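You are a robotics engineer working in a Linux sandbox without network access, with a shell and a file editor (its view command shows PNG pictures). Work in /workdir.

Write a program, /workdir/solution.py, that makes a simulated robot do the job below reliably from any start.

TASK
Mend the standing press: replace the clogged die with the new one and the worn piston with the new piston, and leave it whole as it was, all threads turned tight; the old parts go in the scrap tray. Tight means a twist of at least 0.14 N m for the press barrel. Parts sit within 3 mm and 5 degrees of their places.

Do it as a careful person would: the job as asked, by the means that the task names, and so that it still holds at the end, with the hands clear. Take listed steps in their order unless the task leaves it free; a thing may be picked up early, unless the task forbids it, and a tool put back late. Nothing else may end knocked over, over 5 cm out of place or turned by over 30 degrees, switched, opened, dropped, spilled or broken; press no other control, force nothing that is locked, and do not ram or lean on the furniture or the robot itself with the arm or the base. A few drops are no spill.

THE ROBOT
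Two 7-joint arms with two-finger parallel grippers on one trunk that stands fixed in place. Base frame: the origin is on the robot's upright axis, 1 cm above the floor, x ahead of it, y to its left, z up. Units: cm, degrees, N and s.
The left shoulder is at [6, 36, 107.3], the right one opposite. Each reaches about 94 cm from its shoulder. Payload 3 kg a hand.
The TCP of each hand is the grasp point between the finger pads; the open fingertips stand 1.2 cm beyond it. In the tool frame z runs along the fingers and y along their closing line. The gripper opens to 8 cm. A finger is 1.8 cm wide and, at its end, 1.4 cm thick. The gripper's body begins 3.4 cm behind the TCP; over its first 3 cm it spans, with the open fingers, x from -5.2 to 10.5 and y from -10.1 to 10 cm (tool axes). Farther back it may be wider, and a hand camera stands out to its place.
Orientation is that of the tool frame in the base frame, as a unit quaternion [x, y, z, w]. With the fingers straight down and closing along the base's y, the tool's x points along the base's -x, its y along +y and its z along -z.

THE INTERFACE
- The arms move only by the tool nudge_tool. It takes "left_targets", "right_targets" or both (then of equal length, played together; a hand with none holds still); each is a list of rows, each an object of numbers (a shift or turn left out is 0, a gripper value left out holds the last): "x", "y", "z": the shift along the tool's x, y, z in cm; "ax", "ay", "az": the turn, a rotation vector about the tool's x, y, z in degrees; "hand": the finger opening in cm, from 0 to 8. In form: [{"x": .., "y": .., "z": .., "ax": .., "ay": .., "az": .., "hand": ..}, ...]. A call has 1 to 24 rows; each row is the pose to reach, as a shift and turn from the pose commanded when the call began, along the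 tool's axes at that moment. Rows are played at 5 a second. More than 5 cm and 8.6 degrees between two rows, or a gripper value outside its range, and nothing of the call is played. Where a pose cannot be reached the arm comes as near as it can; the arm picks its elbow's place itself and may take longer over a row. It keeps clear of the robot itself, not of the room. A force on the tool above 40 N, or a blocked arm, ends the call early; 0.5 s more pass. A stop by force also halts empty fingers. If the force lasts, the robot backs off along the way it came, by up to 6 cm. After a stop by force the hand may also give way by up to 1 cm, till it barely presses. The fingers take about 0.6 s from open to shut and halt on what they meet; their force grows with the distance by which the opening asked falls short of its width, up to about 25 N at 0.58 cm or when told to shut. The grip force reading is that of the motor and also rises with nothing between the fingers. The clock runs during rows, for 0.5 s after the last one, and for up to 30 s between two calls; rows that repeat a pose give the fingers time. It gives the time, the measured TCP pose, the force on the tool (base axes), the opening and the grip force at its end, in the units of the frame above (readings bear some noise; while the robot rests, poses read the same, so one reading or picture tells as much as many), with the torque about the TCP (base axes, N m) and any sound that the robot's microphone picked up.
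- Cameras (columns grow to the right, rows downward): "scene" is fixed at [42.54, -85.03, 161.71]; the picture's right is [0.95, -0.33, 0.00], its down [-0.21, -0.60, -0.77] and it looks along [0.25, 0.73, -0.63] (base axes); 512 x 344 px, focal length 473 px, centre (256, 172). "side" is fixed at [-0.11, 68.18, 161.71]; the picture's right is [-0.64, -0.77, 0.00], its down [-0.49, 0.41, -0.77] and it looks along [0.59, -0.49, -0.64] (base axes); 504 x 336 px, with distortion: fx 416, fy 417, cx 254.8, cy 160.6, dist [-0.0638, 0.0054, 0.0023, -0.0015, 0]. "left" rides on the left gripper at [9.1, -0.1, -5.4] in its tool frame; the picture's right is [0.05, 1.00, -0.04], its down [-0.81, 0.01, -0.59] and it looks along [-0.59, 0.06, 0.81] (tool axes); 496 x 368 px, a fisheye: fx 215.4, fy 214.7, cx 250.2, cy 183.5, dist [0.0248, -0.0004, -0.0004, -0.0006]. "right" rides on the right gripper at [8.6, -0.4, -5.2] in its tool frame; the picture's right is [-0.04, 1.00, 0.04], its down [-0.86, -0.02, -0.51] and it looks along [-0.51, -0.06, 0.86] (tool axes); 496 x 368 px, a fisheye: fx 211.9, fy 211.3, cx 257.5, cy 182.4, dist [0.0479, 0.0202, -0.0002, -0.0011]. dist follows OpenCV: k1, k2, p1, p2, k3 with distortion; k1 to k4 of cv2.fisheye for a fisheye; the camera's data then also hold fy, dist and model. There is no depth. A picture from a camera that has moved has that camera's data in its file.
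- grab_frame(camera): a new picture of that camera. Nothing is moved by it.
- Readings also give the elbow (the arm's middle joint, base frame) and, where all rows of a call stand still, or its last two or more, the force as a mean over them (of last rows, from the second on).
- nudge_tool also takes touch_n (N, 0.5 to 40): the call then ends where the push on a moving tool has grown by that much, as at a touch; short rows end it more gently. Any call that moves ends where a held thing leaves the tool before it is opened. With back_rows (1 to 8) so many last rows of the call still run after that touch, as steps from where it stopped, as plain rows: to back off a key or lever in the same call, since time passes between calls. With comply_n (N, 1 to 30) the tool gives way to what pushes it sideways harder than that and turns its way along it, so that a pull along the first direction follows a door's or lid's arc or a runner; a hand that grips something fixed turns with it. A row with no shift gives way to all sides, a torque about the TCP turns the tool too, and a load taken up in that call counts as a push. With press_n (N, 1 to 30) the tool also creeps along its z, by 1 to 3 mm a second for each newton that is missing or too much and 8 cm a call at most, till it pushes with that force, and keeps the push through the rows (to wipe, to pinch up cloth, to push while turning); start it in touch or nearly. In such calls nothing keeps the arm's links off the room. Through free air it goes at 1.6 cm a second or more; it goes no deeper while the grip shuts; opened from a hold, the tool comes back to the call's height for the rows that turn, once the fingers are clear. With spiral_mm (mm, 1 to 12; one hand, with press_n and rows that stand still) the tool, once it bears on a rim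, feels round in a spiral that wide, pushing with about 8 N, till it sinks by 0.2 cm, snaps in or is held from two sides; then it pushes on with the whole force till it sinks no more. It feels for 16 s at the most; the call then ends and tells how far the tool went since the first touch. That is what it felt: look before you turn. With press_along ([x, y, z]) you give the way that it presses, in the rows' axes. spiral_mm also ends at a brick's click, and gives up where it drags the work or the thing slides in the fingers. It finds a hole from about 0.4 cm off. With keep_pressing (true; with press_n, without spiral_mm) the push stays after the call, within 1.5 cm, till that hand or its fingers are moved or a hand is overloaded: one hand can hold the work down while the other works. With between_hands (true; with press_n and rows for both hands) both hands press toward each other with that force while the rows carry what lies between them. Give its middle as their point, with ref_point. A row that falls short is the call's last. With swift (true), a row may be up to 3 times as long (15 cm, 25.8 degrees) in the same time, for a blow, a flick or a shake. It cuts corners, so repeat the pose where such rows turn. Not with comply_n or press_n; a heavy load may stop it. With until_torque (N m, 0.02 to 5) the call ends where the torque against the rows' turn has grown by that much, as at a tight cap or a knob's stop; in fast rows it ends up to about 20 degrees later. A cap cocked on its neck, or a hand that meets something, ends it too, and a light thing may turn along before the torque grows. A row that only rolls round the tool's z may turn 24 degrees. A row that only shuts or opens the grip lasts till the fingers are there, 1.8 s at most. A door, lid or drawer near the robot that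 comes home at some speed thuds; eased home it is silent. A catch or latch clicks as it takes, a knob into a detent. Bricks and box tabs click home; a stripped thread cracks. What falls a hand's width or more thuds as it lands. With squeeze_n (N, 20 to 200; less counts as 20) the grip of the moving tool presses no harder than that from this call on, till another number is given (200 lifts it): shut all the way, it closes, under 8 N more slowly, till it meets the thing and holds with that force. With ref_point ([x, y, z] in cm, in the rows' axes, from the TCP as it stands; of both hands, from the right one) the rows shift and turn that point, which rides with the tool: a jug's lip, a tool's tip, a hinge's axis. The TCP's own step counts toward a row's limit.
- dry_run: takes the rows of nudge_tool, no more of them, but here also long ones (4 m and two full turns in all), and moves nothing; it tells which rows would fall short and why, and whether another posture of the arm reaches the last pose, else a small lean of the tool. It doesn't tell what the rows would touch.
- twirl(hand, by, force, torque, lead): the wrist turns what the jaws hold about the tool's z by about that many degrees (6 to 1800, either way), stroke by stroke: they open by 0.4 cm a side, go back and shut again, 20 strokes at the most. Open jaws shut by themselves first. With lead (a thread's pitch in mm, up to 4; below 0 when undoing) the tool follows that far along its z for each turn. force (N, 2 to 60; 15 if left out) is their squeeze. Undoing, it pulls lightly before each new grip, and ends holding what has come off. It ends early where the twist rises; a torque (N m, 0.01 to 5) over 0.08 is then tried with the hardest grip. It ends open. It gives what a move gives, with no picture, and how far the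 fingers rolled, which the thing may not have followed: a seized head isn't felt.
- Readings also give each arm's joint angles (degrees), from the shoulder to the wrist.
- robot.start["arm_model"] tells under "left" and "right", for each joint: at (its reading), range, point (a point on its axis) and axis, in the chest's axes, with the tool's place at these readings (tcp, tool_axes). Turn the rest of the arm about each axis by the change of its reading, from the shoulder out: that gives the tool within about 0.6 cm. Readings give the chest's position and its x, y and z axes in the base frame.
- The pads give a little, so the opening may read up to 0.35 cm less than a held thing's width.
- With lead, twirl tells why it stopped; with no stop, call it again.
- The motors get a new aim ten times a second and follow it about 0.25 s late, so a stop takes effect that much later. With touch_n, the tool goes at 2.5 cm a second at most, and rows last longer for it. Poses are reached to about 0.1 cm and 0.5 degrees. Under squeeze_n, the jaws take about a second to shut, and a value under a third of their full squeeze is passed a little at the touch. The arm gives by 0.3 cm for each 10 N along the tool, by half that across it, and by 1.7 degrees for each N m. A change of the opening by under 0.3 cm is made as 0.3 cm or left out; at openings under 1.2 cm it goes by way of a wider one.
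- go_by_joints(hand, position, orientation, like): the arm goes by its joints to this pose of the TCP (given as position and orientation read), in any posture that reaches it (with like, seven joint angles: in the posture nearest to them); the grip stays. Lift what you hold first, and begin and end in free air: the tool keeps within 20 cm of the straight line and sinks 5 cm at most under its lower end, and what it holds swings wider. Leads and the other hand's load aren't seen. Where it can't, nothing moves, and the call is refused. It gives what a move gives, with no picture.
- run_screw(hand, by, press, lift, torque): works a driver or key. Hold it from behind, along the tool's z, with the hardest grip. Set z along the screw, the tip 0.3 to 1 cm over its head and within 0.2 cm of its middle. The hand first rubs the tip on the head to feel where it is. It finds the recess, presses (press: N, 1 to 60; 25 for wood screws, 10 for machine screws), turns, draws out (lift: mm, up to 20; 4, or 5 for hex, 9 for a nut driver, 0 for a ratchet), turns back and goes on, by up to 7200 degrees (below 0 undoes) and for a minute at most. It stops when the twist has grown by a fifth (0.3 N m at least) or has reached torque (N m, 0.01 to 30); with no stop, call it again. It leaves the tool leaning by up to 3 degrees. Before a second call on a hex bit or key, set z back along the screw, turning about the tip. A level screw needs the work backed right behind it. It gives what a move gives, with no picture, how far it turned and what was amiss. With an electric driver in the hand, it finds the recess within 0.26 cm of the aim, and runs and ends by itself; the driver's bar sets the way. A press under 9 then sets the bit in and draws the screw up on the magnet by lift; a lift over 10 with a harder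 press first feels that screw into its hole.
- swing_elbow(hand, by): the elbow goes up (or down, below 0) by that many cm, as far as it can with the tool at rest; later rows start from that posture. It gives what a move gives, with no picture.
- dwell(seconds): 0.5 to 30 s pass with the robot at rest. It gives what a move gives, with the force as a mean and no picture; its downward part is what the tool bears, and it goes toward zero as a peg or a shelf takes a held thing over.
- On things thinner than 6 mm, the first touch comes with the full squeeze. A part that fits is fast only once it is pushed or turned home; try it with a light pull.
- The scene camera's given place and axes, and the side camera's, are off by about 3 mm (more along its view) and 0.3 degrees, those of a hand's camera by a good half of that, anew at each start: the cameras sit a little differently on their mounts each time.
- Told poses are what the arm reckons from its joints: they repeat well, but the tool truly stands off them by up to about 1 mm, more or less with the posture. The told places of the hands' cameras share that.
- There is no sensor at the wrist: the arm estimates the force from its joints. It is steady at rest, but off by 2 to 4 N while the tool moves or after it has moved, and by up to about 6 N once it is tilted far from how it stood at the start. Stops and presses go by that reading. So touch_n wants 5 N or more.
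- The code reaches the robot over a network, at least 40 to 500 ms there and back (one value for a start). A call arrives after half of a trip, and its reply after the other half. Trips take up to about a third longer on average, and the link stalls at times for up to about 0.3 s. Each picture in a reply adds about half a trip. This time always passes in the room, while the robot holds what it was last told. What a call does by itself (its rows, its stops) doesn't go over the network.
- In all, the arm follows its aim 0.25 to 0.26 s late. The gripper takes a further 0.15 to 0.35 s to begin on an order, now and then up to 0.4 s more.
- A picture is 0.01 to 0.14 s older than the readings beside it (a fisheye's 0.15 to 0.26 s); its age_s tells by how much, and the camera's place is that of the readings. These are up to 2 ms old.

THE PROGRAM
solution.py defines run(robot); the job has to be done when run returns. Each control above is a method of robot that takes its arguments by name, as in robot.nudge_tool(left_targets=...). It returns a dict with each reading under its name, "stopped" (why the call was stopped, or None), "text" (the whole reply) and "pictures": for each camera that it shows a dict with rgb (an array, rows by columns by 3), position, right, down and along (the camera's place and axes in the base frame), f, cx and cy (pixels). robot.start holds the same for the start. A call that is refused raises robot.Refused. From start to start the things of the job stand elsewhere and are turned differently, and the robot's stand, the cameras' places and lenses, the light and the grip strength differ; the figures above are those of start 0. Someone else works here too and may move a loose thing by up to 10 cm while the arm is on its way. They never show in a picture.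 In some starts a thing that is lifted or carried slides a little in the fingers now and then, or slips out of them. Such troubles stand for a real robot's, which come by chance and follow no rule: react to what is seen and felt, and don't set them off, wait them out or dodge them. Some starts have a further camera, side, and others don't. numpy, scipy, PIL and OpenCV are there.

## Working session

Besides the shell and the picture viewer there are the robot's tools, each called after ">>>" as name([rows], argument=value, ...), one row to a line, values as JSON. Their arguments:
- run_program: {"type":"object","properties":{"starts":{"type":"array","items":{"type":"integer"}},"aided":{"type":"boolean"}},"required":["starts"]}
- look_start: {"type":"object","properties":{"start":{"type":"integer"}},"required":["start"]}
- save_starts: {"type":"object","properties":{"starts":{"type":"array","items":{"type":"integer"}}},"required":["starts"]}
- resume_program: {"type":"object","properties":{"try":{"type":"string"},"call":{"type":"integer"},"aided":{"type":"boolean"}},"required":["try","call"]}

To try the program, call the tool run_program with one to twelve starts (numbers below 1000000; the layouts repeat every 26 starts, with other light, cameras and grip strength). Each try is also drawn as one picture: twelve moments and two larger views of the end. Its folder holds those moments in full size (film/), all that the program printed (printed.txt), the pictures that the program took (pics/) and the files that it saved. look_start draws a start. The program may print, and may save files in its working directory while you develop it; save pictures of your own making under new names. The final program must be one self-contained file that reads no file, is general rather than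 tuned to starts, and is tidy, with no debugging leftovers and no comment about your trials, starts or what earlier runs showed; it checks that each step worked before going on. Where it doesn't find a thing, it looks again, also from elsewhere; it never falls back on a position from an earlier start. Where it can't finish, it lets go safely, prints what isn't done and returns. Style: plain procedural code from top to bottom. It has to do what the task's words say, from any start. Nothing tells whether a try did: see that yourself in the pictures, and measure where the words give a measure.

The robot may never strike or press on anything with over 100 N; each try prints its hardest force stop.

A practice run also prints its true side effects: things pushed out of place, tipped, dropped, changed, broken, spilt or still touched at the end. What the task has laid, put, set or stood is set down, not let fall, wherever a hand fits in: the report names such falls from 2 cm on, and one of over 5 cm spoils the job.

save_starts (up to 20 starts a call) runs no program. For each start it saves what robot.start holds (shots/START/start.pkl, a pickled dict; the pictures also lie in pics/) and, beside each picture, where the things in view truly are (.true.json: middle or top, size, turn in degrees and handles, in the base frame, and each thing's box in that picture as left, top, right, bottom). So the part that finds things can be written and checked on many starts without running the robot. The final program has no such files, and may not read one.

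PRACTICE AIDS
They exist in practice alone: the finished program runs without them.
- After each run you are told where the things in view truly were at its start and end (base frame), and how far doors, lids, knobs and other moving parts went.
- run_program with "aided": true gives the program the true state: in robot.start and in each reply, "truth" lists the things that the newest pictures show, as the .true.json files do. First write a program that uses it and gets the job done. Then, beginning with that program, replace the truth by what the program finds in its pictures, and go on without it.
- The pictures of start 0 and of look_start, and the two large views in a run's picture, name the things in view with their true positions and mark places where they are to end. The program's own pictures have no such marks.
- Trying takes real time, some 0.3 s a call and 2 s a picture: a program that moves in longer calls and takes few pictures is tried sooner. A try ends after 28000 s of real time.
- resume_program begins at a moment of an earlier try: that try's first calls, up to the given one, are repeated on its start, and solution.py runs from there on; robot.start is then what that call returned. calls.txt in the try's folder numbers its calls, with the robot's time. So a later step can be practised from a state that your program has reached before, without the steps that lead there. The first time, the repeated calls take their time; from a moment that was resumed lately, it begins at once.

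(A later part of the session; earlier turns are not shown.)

```bash
cd /workdir && cat src/e_plan.py dev/wrap.py dev/logs.py dev/off.py dev/t_plan.py dev/s1.py
```

```text
# ---------------------------------------------------------------- choosing poses and ways

def hand_balls(width):
    """Balls (x, y, z, radius) in tool axes that cover the fingers, the body and the camera."""
    fingers = [(x, side * (width / 2 + y), z, radius) for side in (-1, 1) for x, y, z, radius in
               ((-0.35, 0.7, 0.5, 0.72), (0.35, 0.7, 0.5, 0.72), (0, 1.15, -0.7, 1.15), (0, 1.9, -2.4, 1.5))]
    body = [(0, y, -5.6, 2.3) for y in range(-8, 9, 2)] + [(0, y, -8.5, 3.1) for y in (-7, -3.5, 0, 3.5, 7)]
    extras = [(-3, -0.8, -6, 2.3), (-3, 0.8, -6, 2.3), (9.2, 0, -5.6, 2.3), (10.3, 0, -7.3, 2.4), (6, 0, -9.5, 2),
              (0, 0, -13.7, 4.5), (0, 0, -19.7, 5), (0, 0, -24.2, 5)]
    return np.array(fingers), np.array(body + extras)


def arm_posture(hand, points, axes):
    """For tool poses: how far the wrist is from the shoulder, its roll, and balls over the forearm."""
    along, shoulder = axes[:, :, 2], SHOULDER[hand]
    flange, elbow = points - 20.7 * along, shoulder + 30 * UP
    for _ in range(3):
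        outward = unit(np.cross(along, np.cross(flange - elbow, along)))
        wrist = flange - 8.8 * outward
        stretch, way = length(wrist - shoulder), unit(wrist - shoulder)
        bend = np.arccos(np.clip((39.28 ** 2 + stretch ** 2 - 32.66 ** 2) / (78.56 * stretch), -1, 1))[:, None] + 0.212
        forearm = way * np.cos(bend) - unit(UP - way[:, 2:] * way) * np.sin(bend)
        elbow = wrist - 38.4 * forearm
    inner = np.cross(along, outward) * SIDE[hand]
    roll = np.degrees(np.arctan2((axes[:, :, 0] * inner).sum(1), -(axes[:, :, 0] * outward).sum(1)))
    back, aside, radii = np.array([(0, 0, 5), (0, 4, 5), (0, 8.2, 5), (22.5, 0, 6), (18, 5, 5),
                                   (5, 9.5, 3), (8, 9, 3), (11, 8.5, 3), (14, 8, 3)]).T
    middles = wrist[:, None] - back[:, None] * forearm[:, None] + aside[:, None] * inner[:, None]
    return stretch, wrap(roll, -225.0), middles, radii


def pose_costs(hand, points, axes, width, obstacles, load=None):
    """How unwelcome each tool pose is; infinite where it is out of reach or touches something."""
    stretch, roll, arm, arm_radii = arm_posture(hand, points, axes)
    costs = np.where((stretch < 71.2) & (roll > -200) & (roll < 110), ramp(stretch, 68.5, 71.2), np.inf)
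    able = np.isfinite(costs)
    fingers, body = hand_balls(width)
    balls = np.vstack([fingers, body] + ([] if load is None else [load]))
    middles = np.concatenate([points[able, None] + balls[:, :3] @ axes[able].transpose(0, 2, 1), arm[able]], 1)
    radii = np.r_[balls[:, 3], arm_radii]
    least = np.repeat([0.05, 0.4, 1.0], [len(fingers), len(balls) - len(fingers), len(arm_radii)])
    gaps = middles[..., 2] - radii - cell.table
    clutter = np.clip(map_value(ndimage.maximum_filter(cell.clutter, 5), middles) - gaps, 0, 4).max(1, initial=0)
    for item in obstacles:
        near = length(middles - item["point"]) - radii < (23 if item["shape"] in ("stand", "bar", "tray") else 11)
        gaps[near] = np.minimum(gaps[near], distance(item, middles[near]) - np.broadcast_to(radii, near.shape)[near])
    tight = ramp(gaps, 2 * least + 0.9, least) ** 2
    costs[able] += np.where((gaps > least).all(1), 0.8 * clutter + 0.5 * tight[:, :len(fingers)].sum(1)
                            + 3 * tight[:, len(fingers):].max(1), np.inf)
    return costs


def thickness(shape):
    """The width of a part where it is gripped."""
    return (3.06 if shape == "barrel" else 3.0) * cell.scale


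def grasp_for(shape, pitch):
    """The place and axes, in the tool, of a part gripped with its axis pitched against the fingers."""
    size = cell.scale
    pinch, depth = {"die": (UP * (0.55 - 0.3 * size), 0.85), "piston": (UP * 2.8 * size, 0.45),
                    "barrel": (UP * (3.4 * size - 0.5), 0.7),
                    "bar": (np.array([8.0 - ROD_X * size, 0.0, 0.0]), 0.75)}[shape]
    axes = turn([0, pitch, 0]) @ facing(0)
    return UP * depth - axes @ pinch, axes


def tool_pose(item, grasp, spin=0.0):
    """The tool pose at which a part in this grasp lies as the item does, spun about its axis."""
    axes = item["axes"] @ turn(np.multiply.outer(spin, UP)) @ grasp[1].T
    return item["point"] - axes @ grasp[0], axes


def best_hold(hand, name, places, grasp):
    """The cheapest way to come down on one of the places (cost, item) with this grasp, or None."""
    spins = np.arange(0.0, 360.0, 180 if name == "bar" else 10 if len(places) == 1 else 15)
    poses = [tool_pose(item, grasp, spins) for _, item in places]
    points, axes = np.vstack([pose[0] for pose in poses]), np.vstack([pose[1] for pose in poses])
    lean = np.degrees(np.arccos(np.clip(-axes[:, 2, 2], -1, 1)))
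    base = np.repeat([cost for cost, _ in places], len(spins)) + lean / 25 + 6 * np.abs(axes[:, 2, 1])
    base += np.abs(arm_posture(hand, points, axes)[1] + 20) / 400
    for point, failed_axes in cell.failed:
        base += 4 * (length(points - point) < 1.5) * (np.abs(axes[:, :, 1] @ failed_axes[:, 1]) > 0.85)
    best = None
    for spare in (2.2, 1.2):
        width = thickness(PARTS[name][0]) + spare
        costs = np.where(lean < 62, base + (2.2 - spare), np.inf)
        for rise in (0.0, 2.0, 4.5, 8.0):
            able = np.isfinite(costs)
            costs[able] += (0.3 if rise else 1) * pose_costs(hand, points[able] + rise * UP, axes[able], width, other_things(name))
        k = costs.argmin()
        if costs[k] < (best["cost"] if best else np.inf):
            best = dict(cost=costs[k], hand=hand, point=points[k], axes=axes[k], width=width, item=places[k // len(spins)][1])
    return best


def best_transfer(name, places, hands=("left", "right")):
    """The cheapest grasp of a part with which the same hand can set it on one of the places."""
    item = cell.things[name]
    pitches = [0.0] if name == "bar" else np.arange(-180.0, 180.0, 10.0)
    pitches = [pitch for pitch in pitches if places and abs(abs(pitch) - tilt(item)) < 55
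               and abs(abs(pitch) - tilt(places[0][1])) < 62]
    picks = [(best_hold(hand, name, [(0.3 * (hand != "left"), item)], grasp_for(item["shape"], pitch)), pitch)
             for hand in hands for pitch in pitches]
    best = None
    for pick, pitch in sorted([pair for pair in picks if pair[0]], key=lambda pair: pair[0]["cost"]):
        put = best_hold(pick["hand"], name, places, grasp_for(item["shape"], pitch))
        if put and (best is None or pick["cost"] + put["cost"] < best["total"]):
            best = dict(pick, total=pick["cost"] + put["cost"], put=put)
    return best


def table_places(name, lying=False, user="left"):
    """Bare spots of the table where a part can wait for a hand, as (cost, item)."""
    item, cells = cell.things[name], map_points(cell.table)
    room = ndimage.distance_transform_edt(cell.bare) * MAP_STEP
    for other_name, other in cell.things.items():
        if other_name != name:
            gap = distance(other, cells + UP * (3.5 if other_name == "stand" else 1.0))
            room = np.minimum(room, gap - (0 if other_name in ("stand", "tray", "block", "bar") else 1.5))
    edge = ndimage.distance_transform_edt(cell.top) * MAP_STEP
    base = 2 * ramp(edge, 10, 3) + length(cells - cell.things["stand"]["point"]) / 25 \
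        + np.maximum(length((cells - SHOULDER[user])[..., :2]) - 72, 0) ** 2 / 8
    if name == "bar":
        ways, half = [turn(UP * (bearing(cell.things["stand"]["axes"][:, 0]) + yaw)) for yaw in range(-90, 91, 10)], 12.5
    elif lying:
        ways, half = [turn(UP * yaw) @ turn([0, 88, 0]) for yaw in range(90, 271, 30)], 3.0
    else:
        ways, half = [np.eye(3)], 0.0
    places = []
    for axes in ways:
        way = axes[:, 2 if lying else 0]
        least = np.min([map_value(room, cells + t * way) for t in np.linspace(-half, half, 13) * cell.scale], 0)
        costs = np.where(least > (3.0 if name == "barrel" else 2.4), base + 3 * ramp(least, 6.0, 2.4) ** 2, 99.0)
        for peak in strongest(20 - costs, 8, 5) + [peak for peak in strongest(20 - costs, 4000, 1)
                                                  if peak[0] % 5 == 0 and peak[1] % 5 == 0][:60 // len(ways) + 4]:
            place = dict(item, point=cells[peak], axes=axes)
            places.append((costs[peak], dict(place, point=cells[peak] + UP * (cell.table - lowest(place)))))
    return places


def tray_places(name, lying=False):
    """Free spots on the scrap tray's floor, as (cost, item)."""
    tray, places = cell.things["tray"], []
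    half = tray["solids"][0][2][:2] - (4.5 if lying else 3.0)
    others = other_things(name, "tray", "stand")
    for axes in [turn(UP * yaw) @ turn([0, 88, 0]) for yaw in range(0, 360, 45)] if lying else [np.eye(3)]:
        for spot in np.mgrid[-1:1.1:0.5, -1:1.1:0.5].reshape(2, -1).T:
            place = dict(cell.things[name], point=to_base(tray, np.r_[spot * half, 0]), axes=axes)
            place["point"][2] += cell.table + 0.5 - lowest(place)
            rim = to_base(place, outline(place, place["point"] + [50, 0, 0], 0.8)[0])
            gap = min(distance(other, rim).min() for other in others)
            if gap > 0.6:
                places.append((0.4 * np.abs(spot).max() + 2 * ramp(gap, 2.5, 0.6), place))
    return places


def outlooks(hand, target, count, height):
    """Upright tool poses, at least height over the table, that show a point from different sides."""
    yaws, backs, heights = np.mgrid[0:360:15, -4:17:4, height:30:3].reshape(3, -1).astype(float)
    ways = np.array([heading(yaw) for yaw in yaws])
    points = at_height(target, cell.table) - backs[:, None] * ways + heights[:, None] * UP
    axes = turn(yaws[:, None] * UP) @ facing(0)
    sights = unit(points - 9 * ways + 5 * UP - target)
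    costs = (heights - height) / 6 + np.abs(backs) / 6 + 3 * ramp(sights[:, 2], 0.7, 0.4)
    costs += np.abs(arm_posture(hand, points, axes)[1] - cell.reading[hand + "_joint angles"][6]) / 300
    for rise in (-1.5, 3.0):
        costs += pose_costs(hand, points + rise * UP, axes, opening(hand), other_things(carried(hand)), load_balls(hand))
    poses = []
    while len(poses) < count and np.isfinite(costs).any():
        k = costs.argmin()
        poses.append((points[k], axes[k]))
        costs += 5 * ramp(length(sights - sights[k]), 0.6, 0.0)
    return poses


def carried(hand):
    return cell.held["name"] if cell.held and cell.held["hand"] == hand else None


def in_hand(grasp, pose):
    """The held part as it lies in the room with the tool at this pose."""
    return dict(cell.things[cell.held["name"]], point=pose[0] + pose[1] @ grasp[0], axes=pose[1] @ grasp[1])


def load_balls(hand):
    if not carried(hand):
        return None
    item = in_hand(cell.held["grasp"], (np.zeros(3), np.eye(3)))
    points = to_base(item, outline(item, np.array([50.0, 0, 0]), 1.5)[0])
    return np.c_[points, np.full(len(points), 0.5)]


def cruise_height(hand, start, end, width):
    """The lowest height at which the hand and its load pass clear from one pose to the other."""
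    poses = [start] + line(hand, start, end, 1.5)
    points, axes = np.array([pose[0] for pose in poses]), np.array([pose[1] for pose in poses])
    top = cell.table + ROD_TOP * cell.scale + 11
    for z in np.arange(max(start[0][2], end[0][2]), top, 1.5):
        points[:, 2] = z
        costs = pose_costs(hand, points, axes, width, other_things(carried(hand)), load_balls(hand))
        if np.isfinite(costs).all() and costs.max() < max(costs[0], costs[-1]) + 0.3:
            return z
    return max(top, start[0][2], end[0][2])

# ---- development logging (not part of the final program)
import pickle as _pk, time as _time, traceback as _tb, sys as _sys
class _Proxy:
    def __init__(s, robot):
        s._r = robot; s.start = robot.start; s.Refused = robot.Refused; s.n = 0
        s.f = open('log.pkl', 'wb'); s.T = {}; s.t0 = _time.time(); s._rec('start', {}, robot.start)
    def _rec(s, name, kw, r):
        for t in r.get('truth') or []:
            if 'centre' in t: s.T[t['name']] = t
            elif 'top' in t: s.T[t['name'] + ' top'] = t
        stack = [f.name for f in _tb.extract_stack()]
        stack = stack[stack.index('run') + 1:-2] if 'run' in stack else []
        _pk.dump(dict(n=s.n, name=name, kw=kw, reply=dict(r), stack=stack, real=_time.time() - s.t0, cpu=_time.process_time()), s.f); s.f.flush(); s.n += 1
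    def __getattr__(s, name):
        def call(**kw):
            r = getattr(s._r, name)(**kw); s._rec(name, kw, r); return r
        return call
_run = run
def run(robot):
    global PX
    PX = _Proxy(robot); out = _sys.stdout; _sys.stdout = open('out.txt', 'w', buffering=1)
    try: _run(PX)
    finally: _sys.stdout.close(); _sys.stdout = out; print(open('out.txt').read().strip().split('\n')[-1][:200], '|', 'calls', PX.n, 'real', round(_time.time() - PX.t0), 'cpu', round(_time.process_time()), 'clock', cell.reading['clock'])
import pickle, glob, numpy as np, re
def load(d):
    out=[]
    with open(d+'/log.pkl','rb') as f:
        while True:
            try: out.append(pickle.load(f))
            except Exception: break
    return out
def surveys(): return sorted(glob.glob('/workdir/runs/01[23]_start*'),key=lambda d:int(d.split('start')[1]))
def truth(e): 
    T={}
    for t in e['reply'].get('truth') or []:
        T[t['name']+('' if 'centre' in t else ' top')]=t
    return T
import sys, glob; sys.path.insert(0,'/workdir/dev')
from logs import *
for _f in sorted(glob.glob('/workdir/src/*.py')): exec(compile(open(_f).read(), _f, 'exec'))
def reset(L):
    cell.reading=L[0]['reply']; cell.trim={h:np.zeros(6) for h in SIDE}; cell.casts={h:[[0,0]] for h in SIDE}
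    T={}
    for e in L[::-1]: T.update(truth(e))
    cell.scale=T['press bar']['size'][0]/27; cell.table=T['press stand']['foot_top_z'][0]
    return T
def views_of(L, sel=None):
    out=[]; k=0
    for e in L:
        r=e['reply']
        if 'clock' in r: cell.reading=r
        for h in SIDE:
            if h in r['pictures']:
                if sel is None or k in sel:
                    v=make_view(h,r['pictures'][h]); v['n']=e['n']; v['truth']=truth(e); v['stack']=e['stack']; out.append(v)
                k+=1
    return out
def true_press(T):
    st=T['press stand']; A=turn(UP*(st['yaw']+180)); p=at_height(st['centre'],st['foot_top_z'][0]); s=cell.scale
    return dict(stand=thing('stand',p,A),bar=thing('bar',p+UP*14.15*s,A),barrel=thing('barrel',p+UP*8.05*s,A),piston=thing('piston',p+UP*9.95*s,A))
def draw(v, items, k=2, spacing=0.4, col=(0,255,0), im=None):
    if im is None: im=cv2.resize(v['rgb'].clip(0,255).astype(np.uint8)[:,:,::-1],None,fx=k,fy=k,interpolation=cv2.INTER_CUBIC).copy()
    eye=camera(v)[0]
    for it in items:
        P=to_base(it,outline(it,eye,spacing)[0])
        for o in items: P=P[~screened(o,eye,P)]
        for u in project(v,P): cv2.circle(im,(int(round(((u[0]+.5)*k-.5)*16)),int(round(((u[1]+.5)*k-.5)*16))),10,col,-1,cv2.LINE_AA,4)
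    return im
def sheet(ims, cols, out='/workdir/v/a.png'):
    H=max(i.shape[0] for i in ims); W=max(i.shape[1] for i in ims); M=np.zeros((-(-len(ims)//cols)*H,cols*W,3),np.uint8)
    for k,i in enumerate(ims):
        if i.ndim==2: i=np.repeat((i.clip(0,1)*255).astype(np.uint8)[...,None],3,2)
        r,c=divmod(k,cols); M[r*H:r*H+i.shape[0],c*W:c*W+i.shape[1]]=i
    cv2.imwrite(out,M)
def label(im,t):
    im=np.ascontiguousarray(im); cv2.putText(im,str(t),(2,12),0,.45,(0,255,255),1); return im
def cut(v,im,p,k,r):
    u=(project(v,np.array(p,float))*k).astype(int); im=cv2.copyMakeBorder(im,r,r,r,r,0); u=np.clip(u,0,[im.shape[1]-2*r,im.shape[0]-2*r]); return im[u[1]:u[1]+2*r,u[0]:u[0]+2*r]
np.set_printoptions(precision=2,suppress=True,linewidth=200)
def true_part(t, shape):
    A=np.eye(3)
    if t['tilt']>45: A=None
    return thing(shape,t['centre'],A)
exec(open('dev/off.py').read())
import time
def desc(p):
    if p is None: return 'NONE'
    l=lambda q:length(swing(-UP,q['axes'][:,2]))
    s='%s%.0f'%(p['hand'][0].upper(),l(p))
    if 'put' in p: s+='>%.0f'%l(p['put'])
    return s+'(%.1f)'%p.get('total',p['cost'])
maps=[]
for f in sorted(glob.glob('dev/cell*.pkl')):
    if len(sys.argv)>1 and f[-6:-4] not in sys.argv[1:]: continue
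    cell.__dict__.update(pickle.load(open(f,'rb'))); cell.failed=[]; cell.held=None; print(f[-6:-4],end=' '); t=time.time()
    m=cv2.applyColorMap((np.sqrt(cell.clutter/30)*255).astype(np.uint8),cv2.COLORMAP_JET); m[cell.bare]=255; c=map_points(cell.table)
    def paint(it,col):
        for z in (.3,1,1.8,4): m[distance(it,c+z*UP)<0]=col
    for it in cell.things.values(): paint(it,(0,0,0))
    def tr(name,places,col):
        p=best_transfer(name,places); print(name[:6],desc(p),end=' ')
        if p: cell.things[name]=p['put']['item']; paint(cell.things[name],col)
        return p
    def inst(name):
        it=cell.things[name]; p=best_hold('left',name,[(0,it)],grasp_for(it['shape'],0)) if tilt(it)<1 else None
        if not p:
            if not tr(name,table_places(name),(0,160,0)): tr(name,table_places(name,True),(0,255,0)); tr(name,table_places(name),(0,160,0))
            p=best_hold('left',name,[(0,cell.things[name])],grasp_for(it['shape'],0))
        print('|',desc(p),desc(best_hold('left',name,[(0,seat(name))],grasp_for(it['shape'],0))),end=' '); cell.things[name]=seat(name)
    tr('bar',table_places('bar'),(0,0,255)); tr('worn piston',tray_places('worn piston'),(255,0,255)); tr('barrel',table_places('barrel'),(0,180,220)); tr('clogged die',tray_places('clogged die'),(128,128,128))
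    for n in ('new die','barrel','new piston','bar'): inst(n)
    print('%.0fs'%(time.time()-t)); maps.append(label(cv2.resize(m[20:140,50:260][::-1,::-1],None,fx=1.3,fy=1.3,interpolation=0),f[-6:-4]))
sheet(maps,6)
def shot(h):
    cell.reading = cell.robot.dwell(seconds=0.5)
    cell.robot.grab_frame(camera=h)
def near(h, p, lim=76):
    d = (p - SHOULDER[h]) * [1, 1, 0]
    return p - unit(d) * max(0, length(d) - lim)
def run(robot):
    cell.robot = robot; cell.reading = robot.start; cell.aim = {h: tool(h) for h in SIDE}
    T = robot.T; st = T['press stand']; z0 = st['foot_top_z'][0]; P = at_height(st['centre'], z0)
    u = heading(st['yaw'] + 180); n = heading(st['yaw'] + 90)
    def go(h, p, rel):
        p = near(h, p); r = move(h, p, facing(bearing(p - SHOULDER[h]) + SIDE[h] * rel), step=4.0)
        print(h, p.round(1), rel, r, (tool(h)[0] - p).round(2)); shot(h)
    go('right', at_height(P - 22 * u + 6 * n, z0 + 25), 0)
    go('right', at_height(P - 22 * u + 6 * n, z0 + 25), -90)
    tr = np.array(T['scrap tray top']['top'])
    go('right', at_height(tr, z0 + 19), 0)
    move('right', np.array([48, -40, 106.]), facing(0), step=4.0)
    move('left', at_height(P, z0 + 28), facing(0), step=4.0)
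    for rel in (90, 0, -90, -180): go('left', at_height(P, z0 + 22), rel)
    for rel in (-90, 0, 90): go('left', at_height(P + 22 * u + 8 * n, z0 + 22), rel)
    for name, rels in (('new die', (45, -45)), ('new piston', (-45, 45))):
        for rel in rels: go('left', at_height(T[name]['centre'], z0 + 16), rel)
```

```bash
cd /workdir && cat dev/t_parts.py dev/t_press.py && sed -i "s/cell.failed=\[\]; cell.held=None;/cell.failed=[]; cell.held=None; cell.things['clogged die']=seat('clogged die');/" dev/t_plan.py && timeout 560 python dev/t_plan.py
```

```text
exec(open('dev/off.py').read())
import time
def setup(d):
    L=load(d); T=reset(L); V=views_of(L); P=list(true_press(T).values())
    Q,sh=fit(lambda n:shifted(P,[n[0],n[1],0],UP*n[2]),[1,1,3],V[5:12],trim_spread=[.2,.2,.3,.2,.2,.2],spacing=.6)
    fit(lambda n:Q,[],V[2:5],trim_spread=[.2]*6,spacing=.6)
    cell.things=dict(zip(('stand','bar','barrel','worn piston'),Q))
    return L,T,V
if __name__=='__main__':
  ims=[];maps=[]
  for d in surveys():
    if len(sys.argv)>1 and d[-2:] not in sys.argv[1:]: continue
    L,T,V=setup(d); print(d[-2:],end=' '); t=time.time()
    tr=find_tray(V[2:4]+V[5:7]); tt=T['scrap tray top']
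    if tr: cell.things['tray']=tr
    map_clutter(V[2:4]+V[5:12])
    for name in ('block','new piston','new die'):
        it,sc=locate(name,V[9:12]+V[7:9],cell.things['stand']['point'],45)
        tt=T[name if name!='block' else 'spares block']
        if it is None: print('|',name,'NONE',end=' '); continue
        cell.things[name]=it
        print('|',(it['point']-tt['centre'])[:2 if name=='block' else 3],'t%.0f/%d %.2f'%(np.degrees(np.arccos(it['axes'][2,2].clip(-1,1))),tt['tilt'],sc),end=' ')
    map_clutter(V[2:4]+V[5:12]); print('%.0fs'%(time.time()-t))
    pickle.dump(cell.__dict__,open('/workdir/dev/cell%s.pkl'%d[-2:],'wb'))
    ims.append(label(draw(V[10],[cell.things[k] for k in ('new piston','new die','block') if k in cell.things],1,.5)[20:250,110:390],d[-2:]))
    m=cv2.applyColorMap((np.sqrt(cell.clutter/30)*255).astype(np.uint8),cv2.COLORMAP_JET); m[cell.bare]=255; c=map_points(cell.table)
    for it in cell.things.values():
        for z in (.3,1.8,4): m[distance(it,c+z*UP)<0]=(0,0,0)
    m[np.abs(length((c-SHOULDER['left'])[...,:2])-79)<.25]=(255,0,255)
    maps.append(label(m[::-1,::-1],d[-2:]))
  sheet(ims,6); sheet(maps,5,'v/b.png')
exec(open('dev/off.py').read())
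import time
from lay import truth as tr0
def one(tag,V,T):
    cell.scale=1.0; t=time.time(); st=find_press(V); P=T['press stand']
    if st is None: print(tag,'NONE'); return
    e=st['point']-at_height(P['centre'],P['foot_top_z'][0]); dy=wrap(bearing(st['axes'][:,0])-P['yaw']-180); ds=st['scale']*27/T['press bar']['size'][0]
    sh=fit(lambda n:shifted(whole_press(st),n),[.1]*3,V,reaches=(2,))[1]
    print(tag,'%.1f %.0f %.2f %.2f %.1fs'%(length(e),dy,ds,sh,time.time()-t),end=' | ')
for d in surveys():
    L=load(d); T=reset(L); one(d[-2:],views_of(L,[0,1]),T)
for s in range(26):
    r=pickle.load(open(f'shots/{s}/start.pkl','rb')); cell.reading=r
    one(s,[make_view(h,r['pictures'][h]) for h in SIDE],tr0(s))
26 bar L0>0(7.7) worn p L10>10(1.0) barrel L10>10(2.0) clogge R10>10(3.5) | L0(0.6) L0(4.9) | L0(0.1) L0(2.6) | L0(1.3) L0(1.2) | L0(2.2) L0(0.1) 6s
27 bar L0>0(5.3) worn p R0>0(0.6) barrel L0>0(1.4) clogge R10>10(3.2) | L0(0.7) L0(0.0) | L0(0.0) L0(0.0) | L0(0.0) L0(0.0) | L0(2.4) L0(0.2) 5s
28 bar L0>0(4.4) worn p R0>0(1.0) barrel L0>0(0.8) clogge R10>10(7.0) | L0(0.4) L0(0.0) | L0(0.0) L0(0.0) new pi NONE new pi L4>2(2.3) new pi NONE | NONE L0(0.0) | L0(1.6) L0(0.1) 8s
29 bar L0>0(4.0) worn p R0>0(0.3) barrel L0>0(0.6) clogge NONE | L0(0.3) L0(0.0) | L0(0.0) L0(0.0) | L0(0.0) L0(0.0) | L0(1.5) L0(0.1) 6s
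30 bar L0>0(5.6) worn p R10>10(1.1) barrel L0>0(0.6) clogge R10>10(5.0) new di L10>10(9.1) | L0(0.7) L0(0.0) | L0(0.0) L0(0.0) new pi NONE new pi NONE new pi NONE | NONE L0(0.0) | L0(1.5) L0(0.1) 7s
31 bar L0>0(7.8) worn p R0>0(0.3) barrel L0>0(3.4) clogge R10>10(4.8) | L0(0.4) L0(0.0) | L0(0.1) L0(0.0) | L0(0.0) L0(0.0) | L0(3.2) L0(0.1) 5s
32 bar L0>0(3.8) worn p R0>0(0.3) barrel L0>0(0.5) clogge R10>10(4.9) | L0(0.9) L0(0.0) | L0(0.0) L0(0.0) | L0(0.0) L0(0.0) | L0(1.9) L0(0.1) 6s
33 bar L0>0(12.1) worn p R0>0(0.3) barrel L0>0(1.0) clogge NONE | L0(0.6) L0(0.0) | L0(0.1) L0(0.0) | L0(0.0) L0(0.0) | L0(7.5) L0(0.1) 5s
34 bar L0>0(5.3) worn p L10>10(1.7) barrel L0>0(1.8) clogge R20>20(5.9) | L0(1.0) L0(0.0) | L0(0.1) L0(0.0) | L0(1.4) L0(0.0) | L0(1.7) L0(0.1) 6s
35 bar NONE worn p R0>0(0.4) barrel NONE clogge NONE | L0(6.4) NONE barrel NONE barrel NONE barrel NONE | NONE NONE new pi L10>10(2.2) | L0(4.8) L0(0.3) | L0(0.1) L0(0.1) 5s
36 bar L0>0(6.0) worn p L0>0(1.3) barrel L0>0(0.7) clogge R20>20(7.0) | L0(0.4) L0(0.0) | L0(0.0) L0(0.0) new pi NONE new pi L2>2(3.8) new pi NONE | NONE L0(0.0) | L0(3.1) L0(0.1) 6s
37 bar L0>0(7.9) worn p R20>20(3.1) barrel L10>10(3.0) clogge NONE new di L10>10(8.4) | L0(1.7) L0(4.8) | L0(0.0) L0(1.6) | L0(0.0) L0(0.3) | L0(2.9) L0(0.1) 4s
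38 bar L0>0(7.5) worn p R0>0(0.3) barrel L10>10(1.9) clogge NONE new di L10>10(6.6) | L0(2.3) L0(4.8) | L0(4.8) L0(1.7) | L0(0.0) L0(0.4) | L0(1.7) L0(0.1) 6s
39 bar R0>0(15.3) worn p R0>0(0.3) barrel L0>0(0.6) clogge R10>10(6.2) | L0(4.0) L0(0.0) | L0(0.0) L0(0.0) | L0(0.0) L0(0.0) bar R0>0(19.1) | NONE L0(0.1) 6s
41 bar R0>0(7.8) worn p R0>0(0.3) barrel L0>0(0.8) clogge R10>10(4.5) | L0(0.7) L0(0.0) | L0(0.0) L0(0.0) | L0(0.0) L0(0.0) | L0(3.2) L0(0.1) 6s
42 bar L0>0(9.0) worn p R0>0(0.3) barrel L0>0(0.7) clogge R10>10(5.5) | L0(0.3) L0(0.0) | L0(0.0) L0(0.0) | L0(0.0) L0(0.0) | L0(2.7) L0(0.1) 5s
43 bar L0>0(19.0) worn p R20>20(1.9) barrel L10>10(1.9) clogge R20>20(7.6) | L0(0.5) L0(0.0) | L0(4.8) L0(0.0) new pi NONE new pi L3>2(4.7) new pi L48>40(11.6) | L0(4.8) L0(0.0) | L0(3.2) L0(0.1) 7s
44 bar L0>0(4.2) worn p R0>0(0.7) barrel L0>0(1.3) clogge R20>20(4.0) | L0(5.3) L0(0.0) | L0(0.0) L0(0.0) | L0(0.0) L0(0.0) | L0(1.7) L0(0.1) 6s
45 bar L0>0(6.4) worn p R0>0(0.3) barrel L0>0(2.5) clogge R10>10(5.8) | L0(2.0) L0(0.0) | L0(0.0) L0(0.0) | L0(1.5) L0(0.0) | L0(1.4) L0(0.2) 5s
46 bar L0>0(8.8) worn p L10>10(1.6) barrel L0>0(1.1) clogge R20>20(6.4) new di L30>30(7.6) | L0(7.6) L0(0.0) | L0(0.0) L0(0.0) new pi NONE new pi L7>8(4.0) new pi L48>40(11.0) | L0(4.8) L0(0.0) | L0(7.4) L0(0.1) 9s
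47 bar L0>0(6.9) worn p L0>0(0.7) barrel L0>0(0.4) clogge R30>30(10.0) | L0(0.6) L0(0.0) | L0(0.0) L0(0.0) | L0(0.0) L0(0.0) | L0(1.5) L0(0.1) 6s
48 bar NONE worn p R0>0(0.4) barrel NONE clogge NONE new di L10>10(4.3) | L0(0.5) NONE barrel NONE barrel NONE barrel NONE | NONE NONE new pi NONE new pi L23>22(5.5) new pi L48>40(8.8) | L0(0.1) L0(0.1) | L0(0.1) L0(0.1) 6s
49 bar L0>0(8.8) worn p R0>0(0.3) barrel L10>10(1.6) clogge NONE | L0(1.9) L0(4.8) | L0(0.1) L0(1.4) | L0(0.0) L0(0.1) | L0(1.3) L0(5.4) 5s
51 bar L0>0(5.2) worn p L0>0(0.2) barrel L0>0(1.7) clogge L10>10(5.6) | L0(0.2) L0(0.0) | L0(0.0) L0(0.0) | L0(0.0) L0(0.0) | L0(1.5) L0(0.1) 5s
```

View /workdir/start0/pics/000_scene.png

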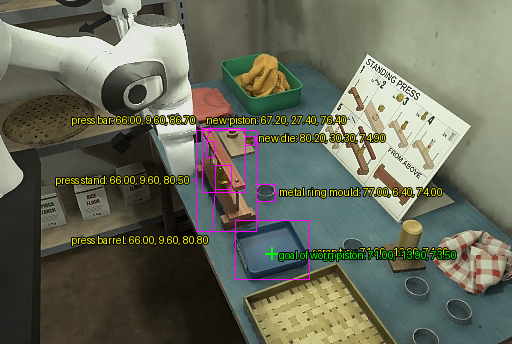

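View /workdir/v/a.png

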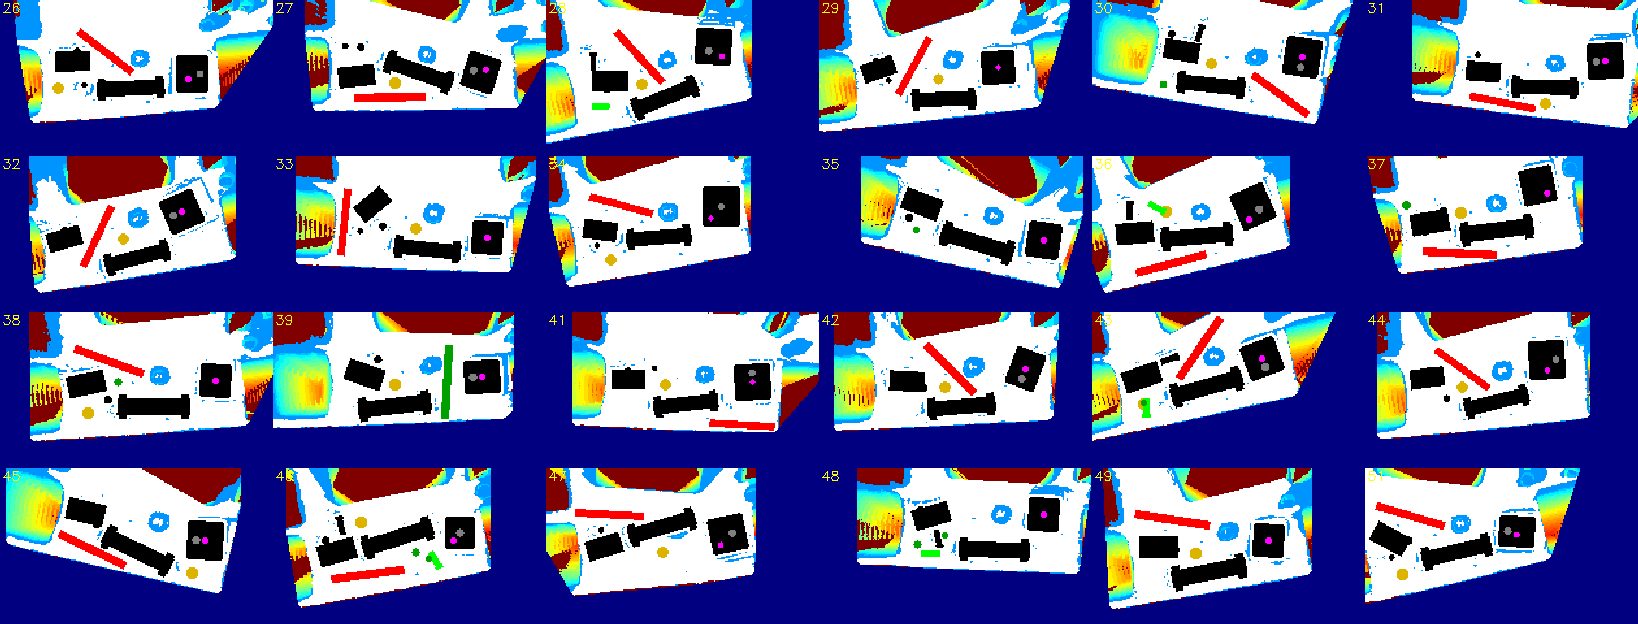

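```bash
cd /workdir && cat dev/lay.py && python dev/lay.py && cat dev/e6.py dev/e7.py dev/lib0.py
```

```text
import json,glob,pickle,numpy as np
def truth(s):
    T={}
    for f in glob.glob(f'shots/{s}/pics/*.true.json'):
        for t in json.load(open(f))['things']:
            if 'centre' in t:
                k=t['name']
                if k in T and np.linalg.norm(np.subtract(T[k]['centre'],t['centre']))>1:
                    k=k+'@%.0f,%.0f'%tuple(t['centre'][:2])
                T[k]=t
    for f in glob.glob(f'shots/{s}/pics/*.true.json'):
        for t in json.load(open(f))['things']:
            if 'top' in t and t['name'] not in T: T[t['name']]=dict(t,centre=t['top'])
    return T
if __name__=='__main__':
  for s in range(26):
    T=truth(s); r=lambda n,y:np.hypot(T[n]['centre'][0]-6,T[n]['centre'][1]-y)
    tz=T['press stand']['foot_top_z'][0]
    d=pickle.load(open(f'shots/{s}/start.pkl','rb'))
    f=lambda n:'%5.1f %5.1f'%tuple(T[n]['centre'][:2])
    print('%2d'%s,'s%.2f'%(T['press bar']['size'][0]/27),'P',f('press stand'),'%4.0f'%T['press stand']['yaw'],'L%.0f R%.0f'%(r('press stand',36),r('press stand',-36)),'| T',f('scrap tray'),'L%.0f R%.0f'%(r('scrap tray',36),r('scrap tray',-36)),'| D',f('new die'),'%.1f t%d L%.0f'%(T['new die']['foot_top_z'][0]-tz,T['new die']['tilt'],r('new die',36)),'| N',f('new piston'),'%.1f t%d L%.0f'%(T['new piston']['foot_top_z'][0]-tz,T['new piston']['tilt'],r('new piston',36)),'| B',f('spares block') if 'spares block' in T else '-', 'side' in d['pictures'])
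 0 s0.97 P  66.0   9.6  -87 L66 R75 | T  71.0 -13.9 L82 R69 | D  80.2  30.3 1.2 t0 L74 | N  67.2  27.4 0.0 t0 L62 | B - True
 1 s1.01 P  72.2   3.9 -110 L74 R77 | T  71.7 -19.9 L86 R68 | D  81.9  26.1 0.0 t0 L77 | N  82.2  32.2 0.0 t0 L76 | B  70.6  27.9 True
 2 s0.99 P  62.3  14.1  -68 L60 R75 | T  82.2  -4.7 L86 R82 | D  65.5  36.5 1.2 t0 L60 | N  76.2  41.7 -0.9 t87 L70 | B  68.5  35.2 True
 3 s0.93 P  61.8  12.0  -89 L61 R74 | T  73.9  -9.1 L82 R73 | D  76.3  37.9 1.1 t0 L70 | N  69.0  33.1 0.0 t0 L63 | B - True
 4 s0.98 P  67.3  14.2  -96 L65 R79 | T  77.8 -21.0 L92 R73 | D  86.9  29.4 0.0 t0 L81 | N  87.4  18.5 -0.6 t87 L83 | B - True
 5 s0.96 P  66.4  -9.2  -92 L75 R66 | T  76.9 -32.6 L99 R71 | D  74.5  12.0 1.1 t0 L73 | N  79.0  16.5 0.0 t0 L76 | B  72.4  14.4 True
 6 s0.95 P  60.8   7.2  -75 L62 R70 | T  78.5 -10.2 L86 R77 | D  66.6  32.0 1.1 t0 L61 | N  71.5  35.0 1.1 t0 L66 | B  67.9  35.2 True
 7 s0.96 P  64.0   0.5  -96 L68 R69 | T  68.5 -22.6 L86 R64 | D  72.9  17.8 0.0 t0 L69 | N  71.1  26.4 0.0 t0 L66 | B - True
 8 s0.93 P  68.7  16.5  -85 L66 R82 | T  79.9  -7.3 L86 R79 | D  71.1  35.2 1.1 t0 L65 | N  65.5  40.1 0.0 t0 L60 | B  71.4  39.0 True
 9 s1.08 P  66.5  -0.9 -107 L71 R70 | T  67.6 -26.0 L87 R62 | D  76.3  25.4 0.0 t0 L71 | N  86.1  24.4 1.3 t0 L81 | B - True
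10 s1.04 P  69.0  19.7  -85 L65 R84 | T  80.3  -2.3 L84 R82 | D  69.1  41.0 1.2 t0 L63 | N  78.9  45.5 -1.0 t87 L74 | B  70.3  43.5 True
11 s1.06 P  71.3   9.1  -83 L71 R79 | T  88.2  -7.0 L93 R87 | D  78.9  29.8 1.3 t0 L73 | N  70.5  36.8 1.3 t0 L65 | B  74.4  34.9 True
12 s1.05 P  63.5   0.9  -90 L67 R68 | T  73.1 -23.0 L89 R68 | D  66.1  18.5 0.0 t0 L63 | N  74.9  29.2 1.3 t0 L69 | B  72.2  26.7 True
13 s1.05 P  63.7  13.2  -83 L62 R76 | T  74.9 -21.0 L89 R71 | D  81.6  19.7 0.0 t0 L77 | N  77.3  24.1 1.3 t0 L72 | B - True
14 s0.97 P  62.9  12.1  -72 L62 R75 | T  80.5  -8.3 L87 R79 | D  71.2  35.1 1.2 t0 L65 | N  62.7  32.1 0.0 t0 L57 | B  67.5  37.9 True
15 s0.93 P  64.6   6.2  -83 L66 R72 | T  72.7 -19.8 L87 R69 | D  77.2  28.4 1.1 t0 L72 | N  78.2  18.3 0.0 t0 L74 | B  74.0  28.2 True
16 s0.98 P  63.6   5.2  -85 L65 R71 | T  77.5 -19.6 L91 R73 | D  70.6  19.8 1.1 t0 L67 | N  73.5  29.6 1.2 t0 L68 | B  73.3  26.2 True
17 s1.06 P  71.1  15.9  -74 L68 R83 | T  82.3  -5.4 L87 R82 | D  73.0  40.2 1.2 t0 L67 | N  81.9  30.1 -1.0 t87 L76 | B  74.8  40.9 True
18 s0.94 P  65.4   9.3  -76 L65 R75 | T  80.8 -10.3 L88 R79 | D  66.6  28.3 0.0 t0 L61 | N  77.4  35.7 1.2 t0 L71 | B  74.5  35.9 True
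19 s1.06 P  68.0   7.1 -116 L68 R76 | T  72.0 -19.6 L86 R68 | D  78.1  22.9 1.3 t0 L73 | N  84.4  23.5 1.3 t0 L79 | B  83.1  27.0 True
20 s1.05 P  73.1  12.0  -73 L71 R83 | T  74.6 -12.2 L84 R73 | D  72.0  39.6 -0.3 t31 L66 | N  77.9  33.9 -0.6 t87 L72 | B  67.6  35.4 True
21 s0.99 P  77.2  15.3  -73 L74 R88 | T  74.2 -10.1 L82 R73 | D  67.7  35.6 1.2 t0 L62 | N  76.1  38.6 0.0 t0 L70 | B  69.7  37.5 True
22 s1.01 P  68.5  -7.5  -91 L76 R69 | T  82.4 -26.6 L99 R77 | D  83.9  20.7 1.2 t0 L79 | N  72.8  14.1 -0.6 t87 L70 | B  81.5  16.7 True
23 s1.08 P  59.8  14.9  -79 L58 R74 | T  71.7  -8.1 L79 R71 | D  72.2  30.9 1.3 t0 L66 | N  68.4  27.4 1.3 t0 L63 | B  69.5  34.2 True
24 s1.05 P  63.8   5.1  -93 L66 R71 | T  76.0 -18.0 L88 R72 | D  72.1  26.3 1.2 t0 L67 | N  73.3  35.0 0.0 t0 L67 | B  71.7  26.9 True
25 s1.01 P  67.7  24.7  -77 L63 R87 | T  75.2   1.5 L77 R79 | D  72.0  43.1 1.3 t0 L66 | N  65.5  49.7 0.0 t0 L61 | B - True
def run(robot):
    init(robot); T = S['T']
    c = np.array([66.0,9.6,0]); yaw = 3
    def P(z):
        c = T['press stand']['centre']
        return np.array([c[0], c[1], z])
    snap('left','x')
    move('left', P(92), down(yaw))
    move('left', P(84)+[7,0,0], down(yaw)); snap('left','s0')
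    move('left', P(84), down(yaw));
    move('left', P(84), down(yaw-30));
    move('left', P(92), down(yaw-30))
    move('left', [60,5,105], down(-90));
    move('right', [60,0,98], down(70,80)); snap('right','h0')
    move('right', [55,-10,100], down(70,70));
    move('right', [50,-25,105], down(20,0));
    move('left', [67.5,-14.5,92], down(-90))
    move('left', [67.5,-14.5,82], down(-90))
    move('left', [84,20,92], down(-20))
    move('left', [83,22,84], down(-90))
    move('left', [60,40,92], down(-90))
    move('left', [62,37,76], down(-90))
    move('left', [62,37,74], down(-90), step=0.1, touch_n=5)
    grip('left', 5, 1)
    move('left', [62,37,92], down(-90))
    move('left', P(92), down(yaw))
    move('left', P(80), down(yaw))
    move('left', P(78), down(yaw), step=0.1, touch_n=5)
    move('left', P(pose('left')[0][2]+0.1), down(yaw))
    grip('left', 0, 1); snap('left','s1')
    grip('left', 5, 1)
    move('left', P(80.5), down(yaw), hand=2.6)
    move('left', P(78), down(yaw), step=0.1, touch_n=5)
    move('left', P(92), down(yaw), hand=5)
    d = np.array([80.2,30.3,74.9])
    move('left', d+[0,0,17], down(0))
    move('left', d+[0,0,3], down(0))
    move('left', d+[0,0,1.15], down(0), step=0.3)
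    grip('left', 0, 1); snap('left','s2'); tr('new die')
    move('left', d+[0,0,17], down(0)); snap('left','s3'); tr('new die')
    move('left', P(92), down(yaw))
    for off in (0.4, 0.3, 0.2, 0.1):
        move('left', P(81)+[0,off,0], down(yaw)); snap('left','s4'); tr('new die', 'press stand')
        move('left', P(79)+[0,off,0], down(yaw), step=0.1, touch_n=6); snap('left','s5'); tr('new die', 'press stand')
        move('left', pose('left')[0]+[0,0,1.2], down(yaw))
    move('left', P(81), down(yaw))
    move('left', P(79), down(yaw), step=0.1, touch_n=6); snap('left','s6'); tr('new die', 'press stand')
    for k in range(1,5):
        move('left', pose('left')[0]+[0,0.07,0.02], down(yaw)); snap('left','x'); tr('new die', 'press stand')
    grip('left', 5, 1)
    move('left', P(92), down(yaw)); snap('left','s7'); tr('new die', 'press stand')
    move('left', [78,17,92], down(-20))
    move('left', [78,17,81], down(-20))
    move('left', [78,17,79.2], down(-20), step=0.5)
    grip('left', 0, 1)
    move('left', [78,17,97], down(-20))
    move('left', P(97), down(100))
    for off in (0.4, 0.3, 0.2, 0.1, 0):
        move('left', P(86.5)+[0,off,0], down(100)); snap('left','x'); tr('press barrel', 'press stand')
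        move('left', P(83)+[0,off,0], down(100), step=0.1, touch_n=6); snap('left','s8'); tr('press barrel', 'press stand')
        if off: move('left', pose('left')[0]+[0,0,2.5], down(100))
def run(robot):
    init(robot); T = S['T']
    yaw = 3
    def P(z):
        c = T['press stand']['centre']
        return np.array([c[0], c[1], z])
    snap('left','x')
    for off in ([0.3,0,0], [0,0.3,0], [-0.15,-0.1,0], [0,0,0]):
        move('left', P(80.6)+off, down(yaw)); snap('left','s4'); tr('new die', 'press stand')
        spiral('left'); snap('left','s5'); tr('new die', 'press stand')
        if any(off): move('left', pose('left')[0]+[0,0,1.2], down(yaw), step=0.3)
    grip('left', 5, 1)
    move('left', P(92), down(yaw)); snap('left','s7'); tr('new die', 'press stand')
    move('left', [78,17,92], down(-20))
    move('left', [78,17,81], down(-20))
    move('left', [78,17,79.2], down(-20), step=0.5)
    grip('left', 0, 1)
    move('left', [78,17,97], down(-20))
    move('left', P(97), down(100))
    move('left', P(86.3)+[0.2,0.2,0], down(100)); snap('left','x'); tr('press barrel', 'press stand')
    move('left', P(85)+[0.2,0.2,0], down(100), step=0.2, touch_n=6); snap('left','x'); tr('press barrel', 'press stand')
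    spiral('left'); snap('left','s8'); tr('press barrel', 'press stand')
    for k in range(7):
        if k:
            grip('left', 0, 1)
        take(robot.nudge_tool(left_targets=[{}]*4, press_n=10))
        r = roll('left', 240, 10, press_n=10, until_torque=0.25)
        snap('left','x'); tr('press barrel','press stand')
        if r['stopped']: 
            for j in range(12):
                roll('left', 2, 1, press_n=10); snap('left','x'); tr('press barrel','press stand')
            break
        grip('left', 5, 1)
        roll('left', -240)
        move('left', P(T['press barrel']['foot_top_z'][1]-0.4), down(100))
import numpy as np, cv2, pickle
from scipy.spatial.transform import Rotation as Rot
S = {}
def take(r):
    S['r'] = r
    return r
def pose(h):
    r = S['r']
    return np.array(r[h+'_position'], float), Rot.from_quat(r[h+'_orientation']).as_matrix()
def down(yaw=0.0, lean=0.0, roll=0.0):
    # yaw: way the camera looks (0 = +x); lean>0: fingers point outward along that way
    return (Rot.from_euler('ZYX', [yaw, -lean, roll], degrees=True)*Rot.from_quat([0,1,0,0])).as_matrix()
def rows_to(h, way, step=4.0, turn=8.0, hand=None, hold=0):
    p0, R0 = pose(h)
    rows = []; pa, Ra = p0, R0
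    for p, R in way:
        p = np.array(p, float)
        rv = Rot.from_matrix(Ra.T@R).as_rotvec()
        n = int(max(1, np.ceil(np.linalg.norm(p-pa)/step), np.ceil(np.degrees(np.linalg.norm(rv))/turn)))
        for k in range(1, n+1):
            rows.append((pa+(p-pa)*k/n, Ra@Rot.from_rotvec(rv*k/n).as_matrix()))
        pa, Ra = p, R
    rows += [rows[-1]]*hold
    return rows
def rel(h, rows, hand=None):
    p0, R0 = pose(h); out = []
    for p, R in rows:
        d = R0.T@(p-p0); a = Rot.from_matrix(R0.T@R).as_rotvec(degrees=True)
        row = dict(x=float(d[0]), y=float(d[1]), z=float(d[2]), ax=float(a[0]), ay=float(a[1]), az=float(a[2]))
        if hand is not None: row['hand'] = float(hand)
        out.append(row)
    return out
def move(h, p, R=None, step=4.0, turn=8.0, hand=None, hold=0, **kw):
    if R is None: R = pose(h)[1]
    rows = rows_to(h, [(p, R)], step, turn, hold=hold)
    for i in range(0, len(rows), 20):
        r = take(S['robot'].nudge_tool(**{h+'_targets': rel(h, rows[i:i+20], hand)}, **kw))
        if r['stopped']: break
    pm, Rm = pose(h)
    print('move', h, np.round(p,2), 'err', np.round(pm-p,2), np.round(Rot.from_matrix(Rm@R.T).as_rotvec(degrees=True),2), 'F', r[h+'_force'], r[h+'_moment'], 'w', r[h+'_gripper_width'], r[h+'_finger_force'], 't', r['clock'], r['stopped'], list(r['pictures']))
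    return r
def grip(h, w, n=2, **kw):
    r = take(S['robot'].nudge_tool(**{h+'_targets': [dict(hand=float(w))]*n}, **kw))
    print('grip', h, w, pose(h)[0], 'F', r[h+'_force'], r[h+'_moment'], 'w', r[h+'_gripper_width'], r[h+'_finger_force'], 't', r['clock'], r['stopped'])
    return r
def show(r, tag=''):
    print('-----', tag); print(r['text']); print([k for k in r])
    return r
def snap(c, name):
    r = S['robot'].grab_frame(camera=c)
    p = r['pictures'][c]
    cv2.imwrite(name+'.png', p['rgb'][:,:,::-1])
    pickle.dump(dict(pic=p, truth=r.get('truth'), state={k:v for k,v in S['r'].items() if k not in ('pictures',)}), open(name+'.pkl','wb'))
    for t in r.get('truth') or []:
        if 'centre' in t: S.setdefault('T',{})[t['name']] = t
    return r
def init(robot):
    S['robot'] = robot; take(robot.start); S['T'] = {}
    for t in robot.start.get('truth') or []:
        if 'centre' in t: S['T'][t['name']] = t
def tr(*names):
    for n in names:
        t = S['T'].get(n)
        if t: print('   TRUE', n, t['centre'], t['yaw'], t['tilt'], t['foot_top_z'])
def roll(h, by, per=20.0, dz=0.0, **kw):
    n = int(np.ceil(abs(by)/per))
    r = take(S['robot'].nudge_tool(**{h+'_targets': [dict(az=by*k/n, z=dz*k/n) for k in range(1,n+1)]}, **kw))
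    p,R = pose(h)
    print('roll', h, by, p, 'yaw', round(np.degrees(np.arctan2(-R[1,0],-R[0,0])),1), 'F', r[h+'_force'], r[h+'_moment'], 'w', r[h+'_gripper_width'], 'q7', r[h+'_joint angles'][6], 't', r['clock'], r['stopped'], [l for l in r['text'].split('\n') if not l.startswith(('left','right','chest','clock','stopped'))])
    return r
def spiral(h, mm=4, press=8, **kw):
    r = take(S['robot'].nudge_tool(**{h+'_targets': [{}]*4}, press_n=press, spiral_mm=mm, **kw))
    print('spiral', h, pose(h)[0], 'F', r[h+'_force'], r[h+'_moment'], 'w', r[h+'_gripper_width'], 't', r['clock'], r['stopped'], [l for l in r['text'].split('\n') if not l.startswith(('left_','right_','chest','clock','stop'))], [k for k in r if not k.startswith(('left_','right_','chest','clock','stop'))])
    return r
```

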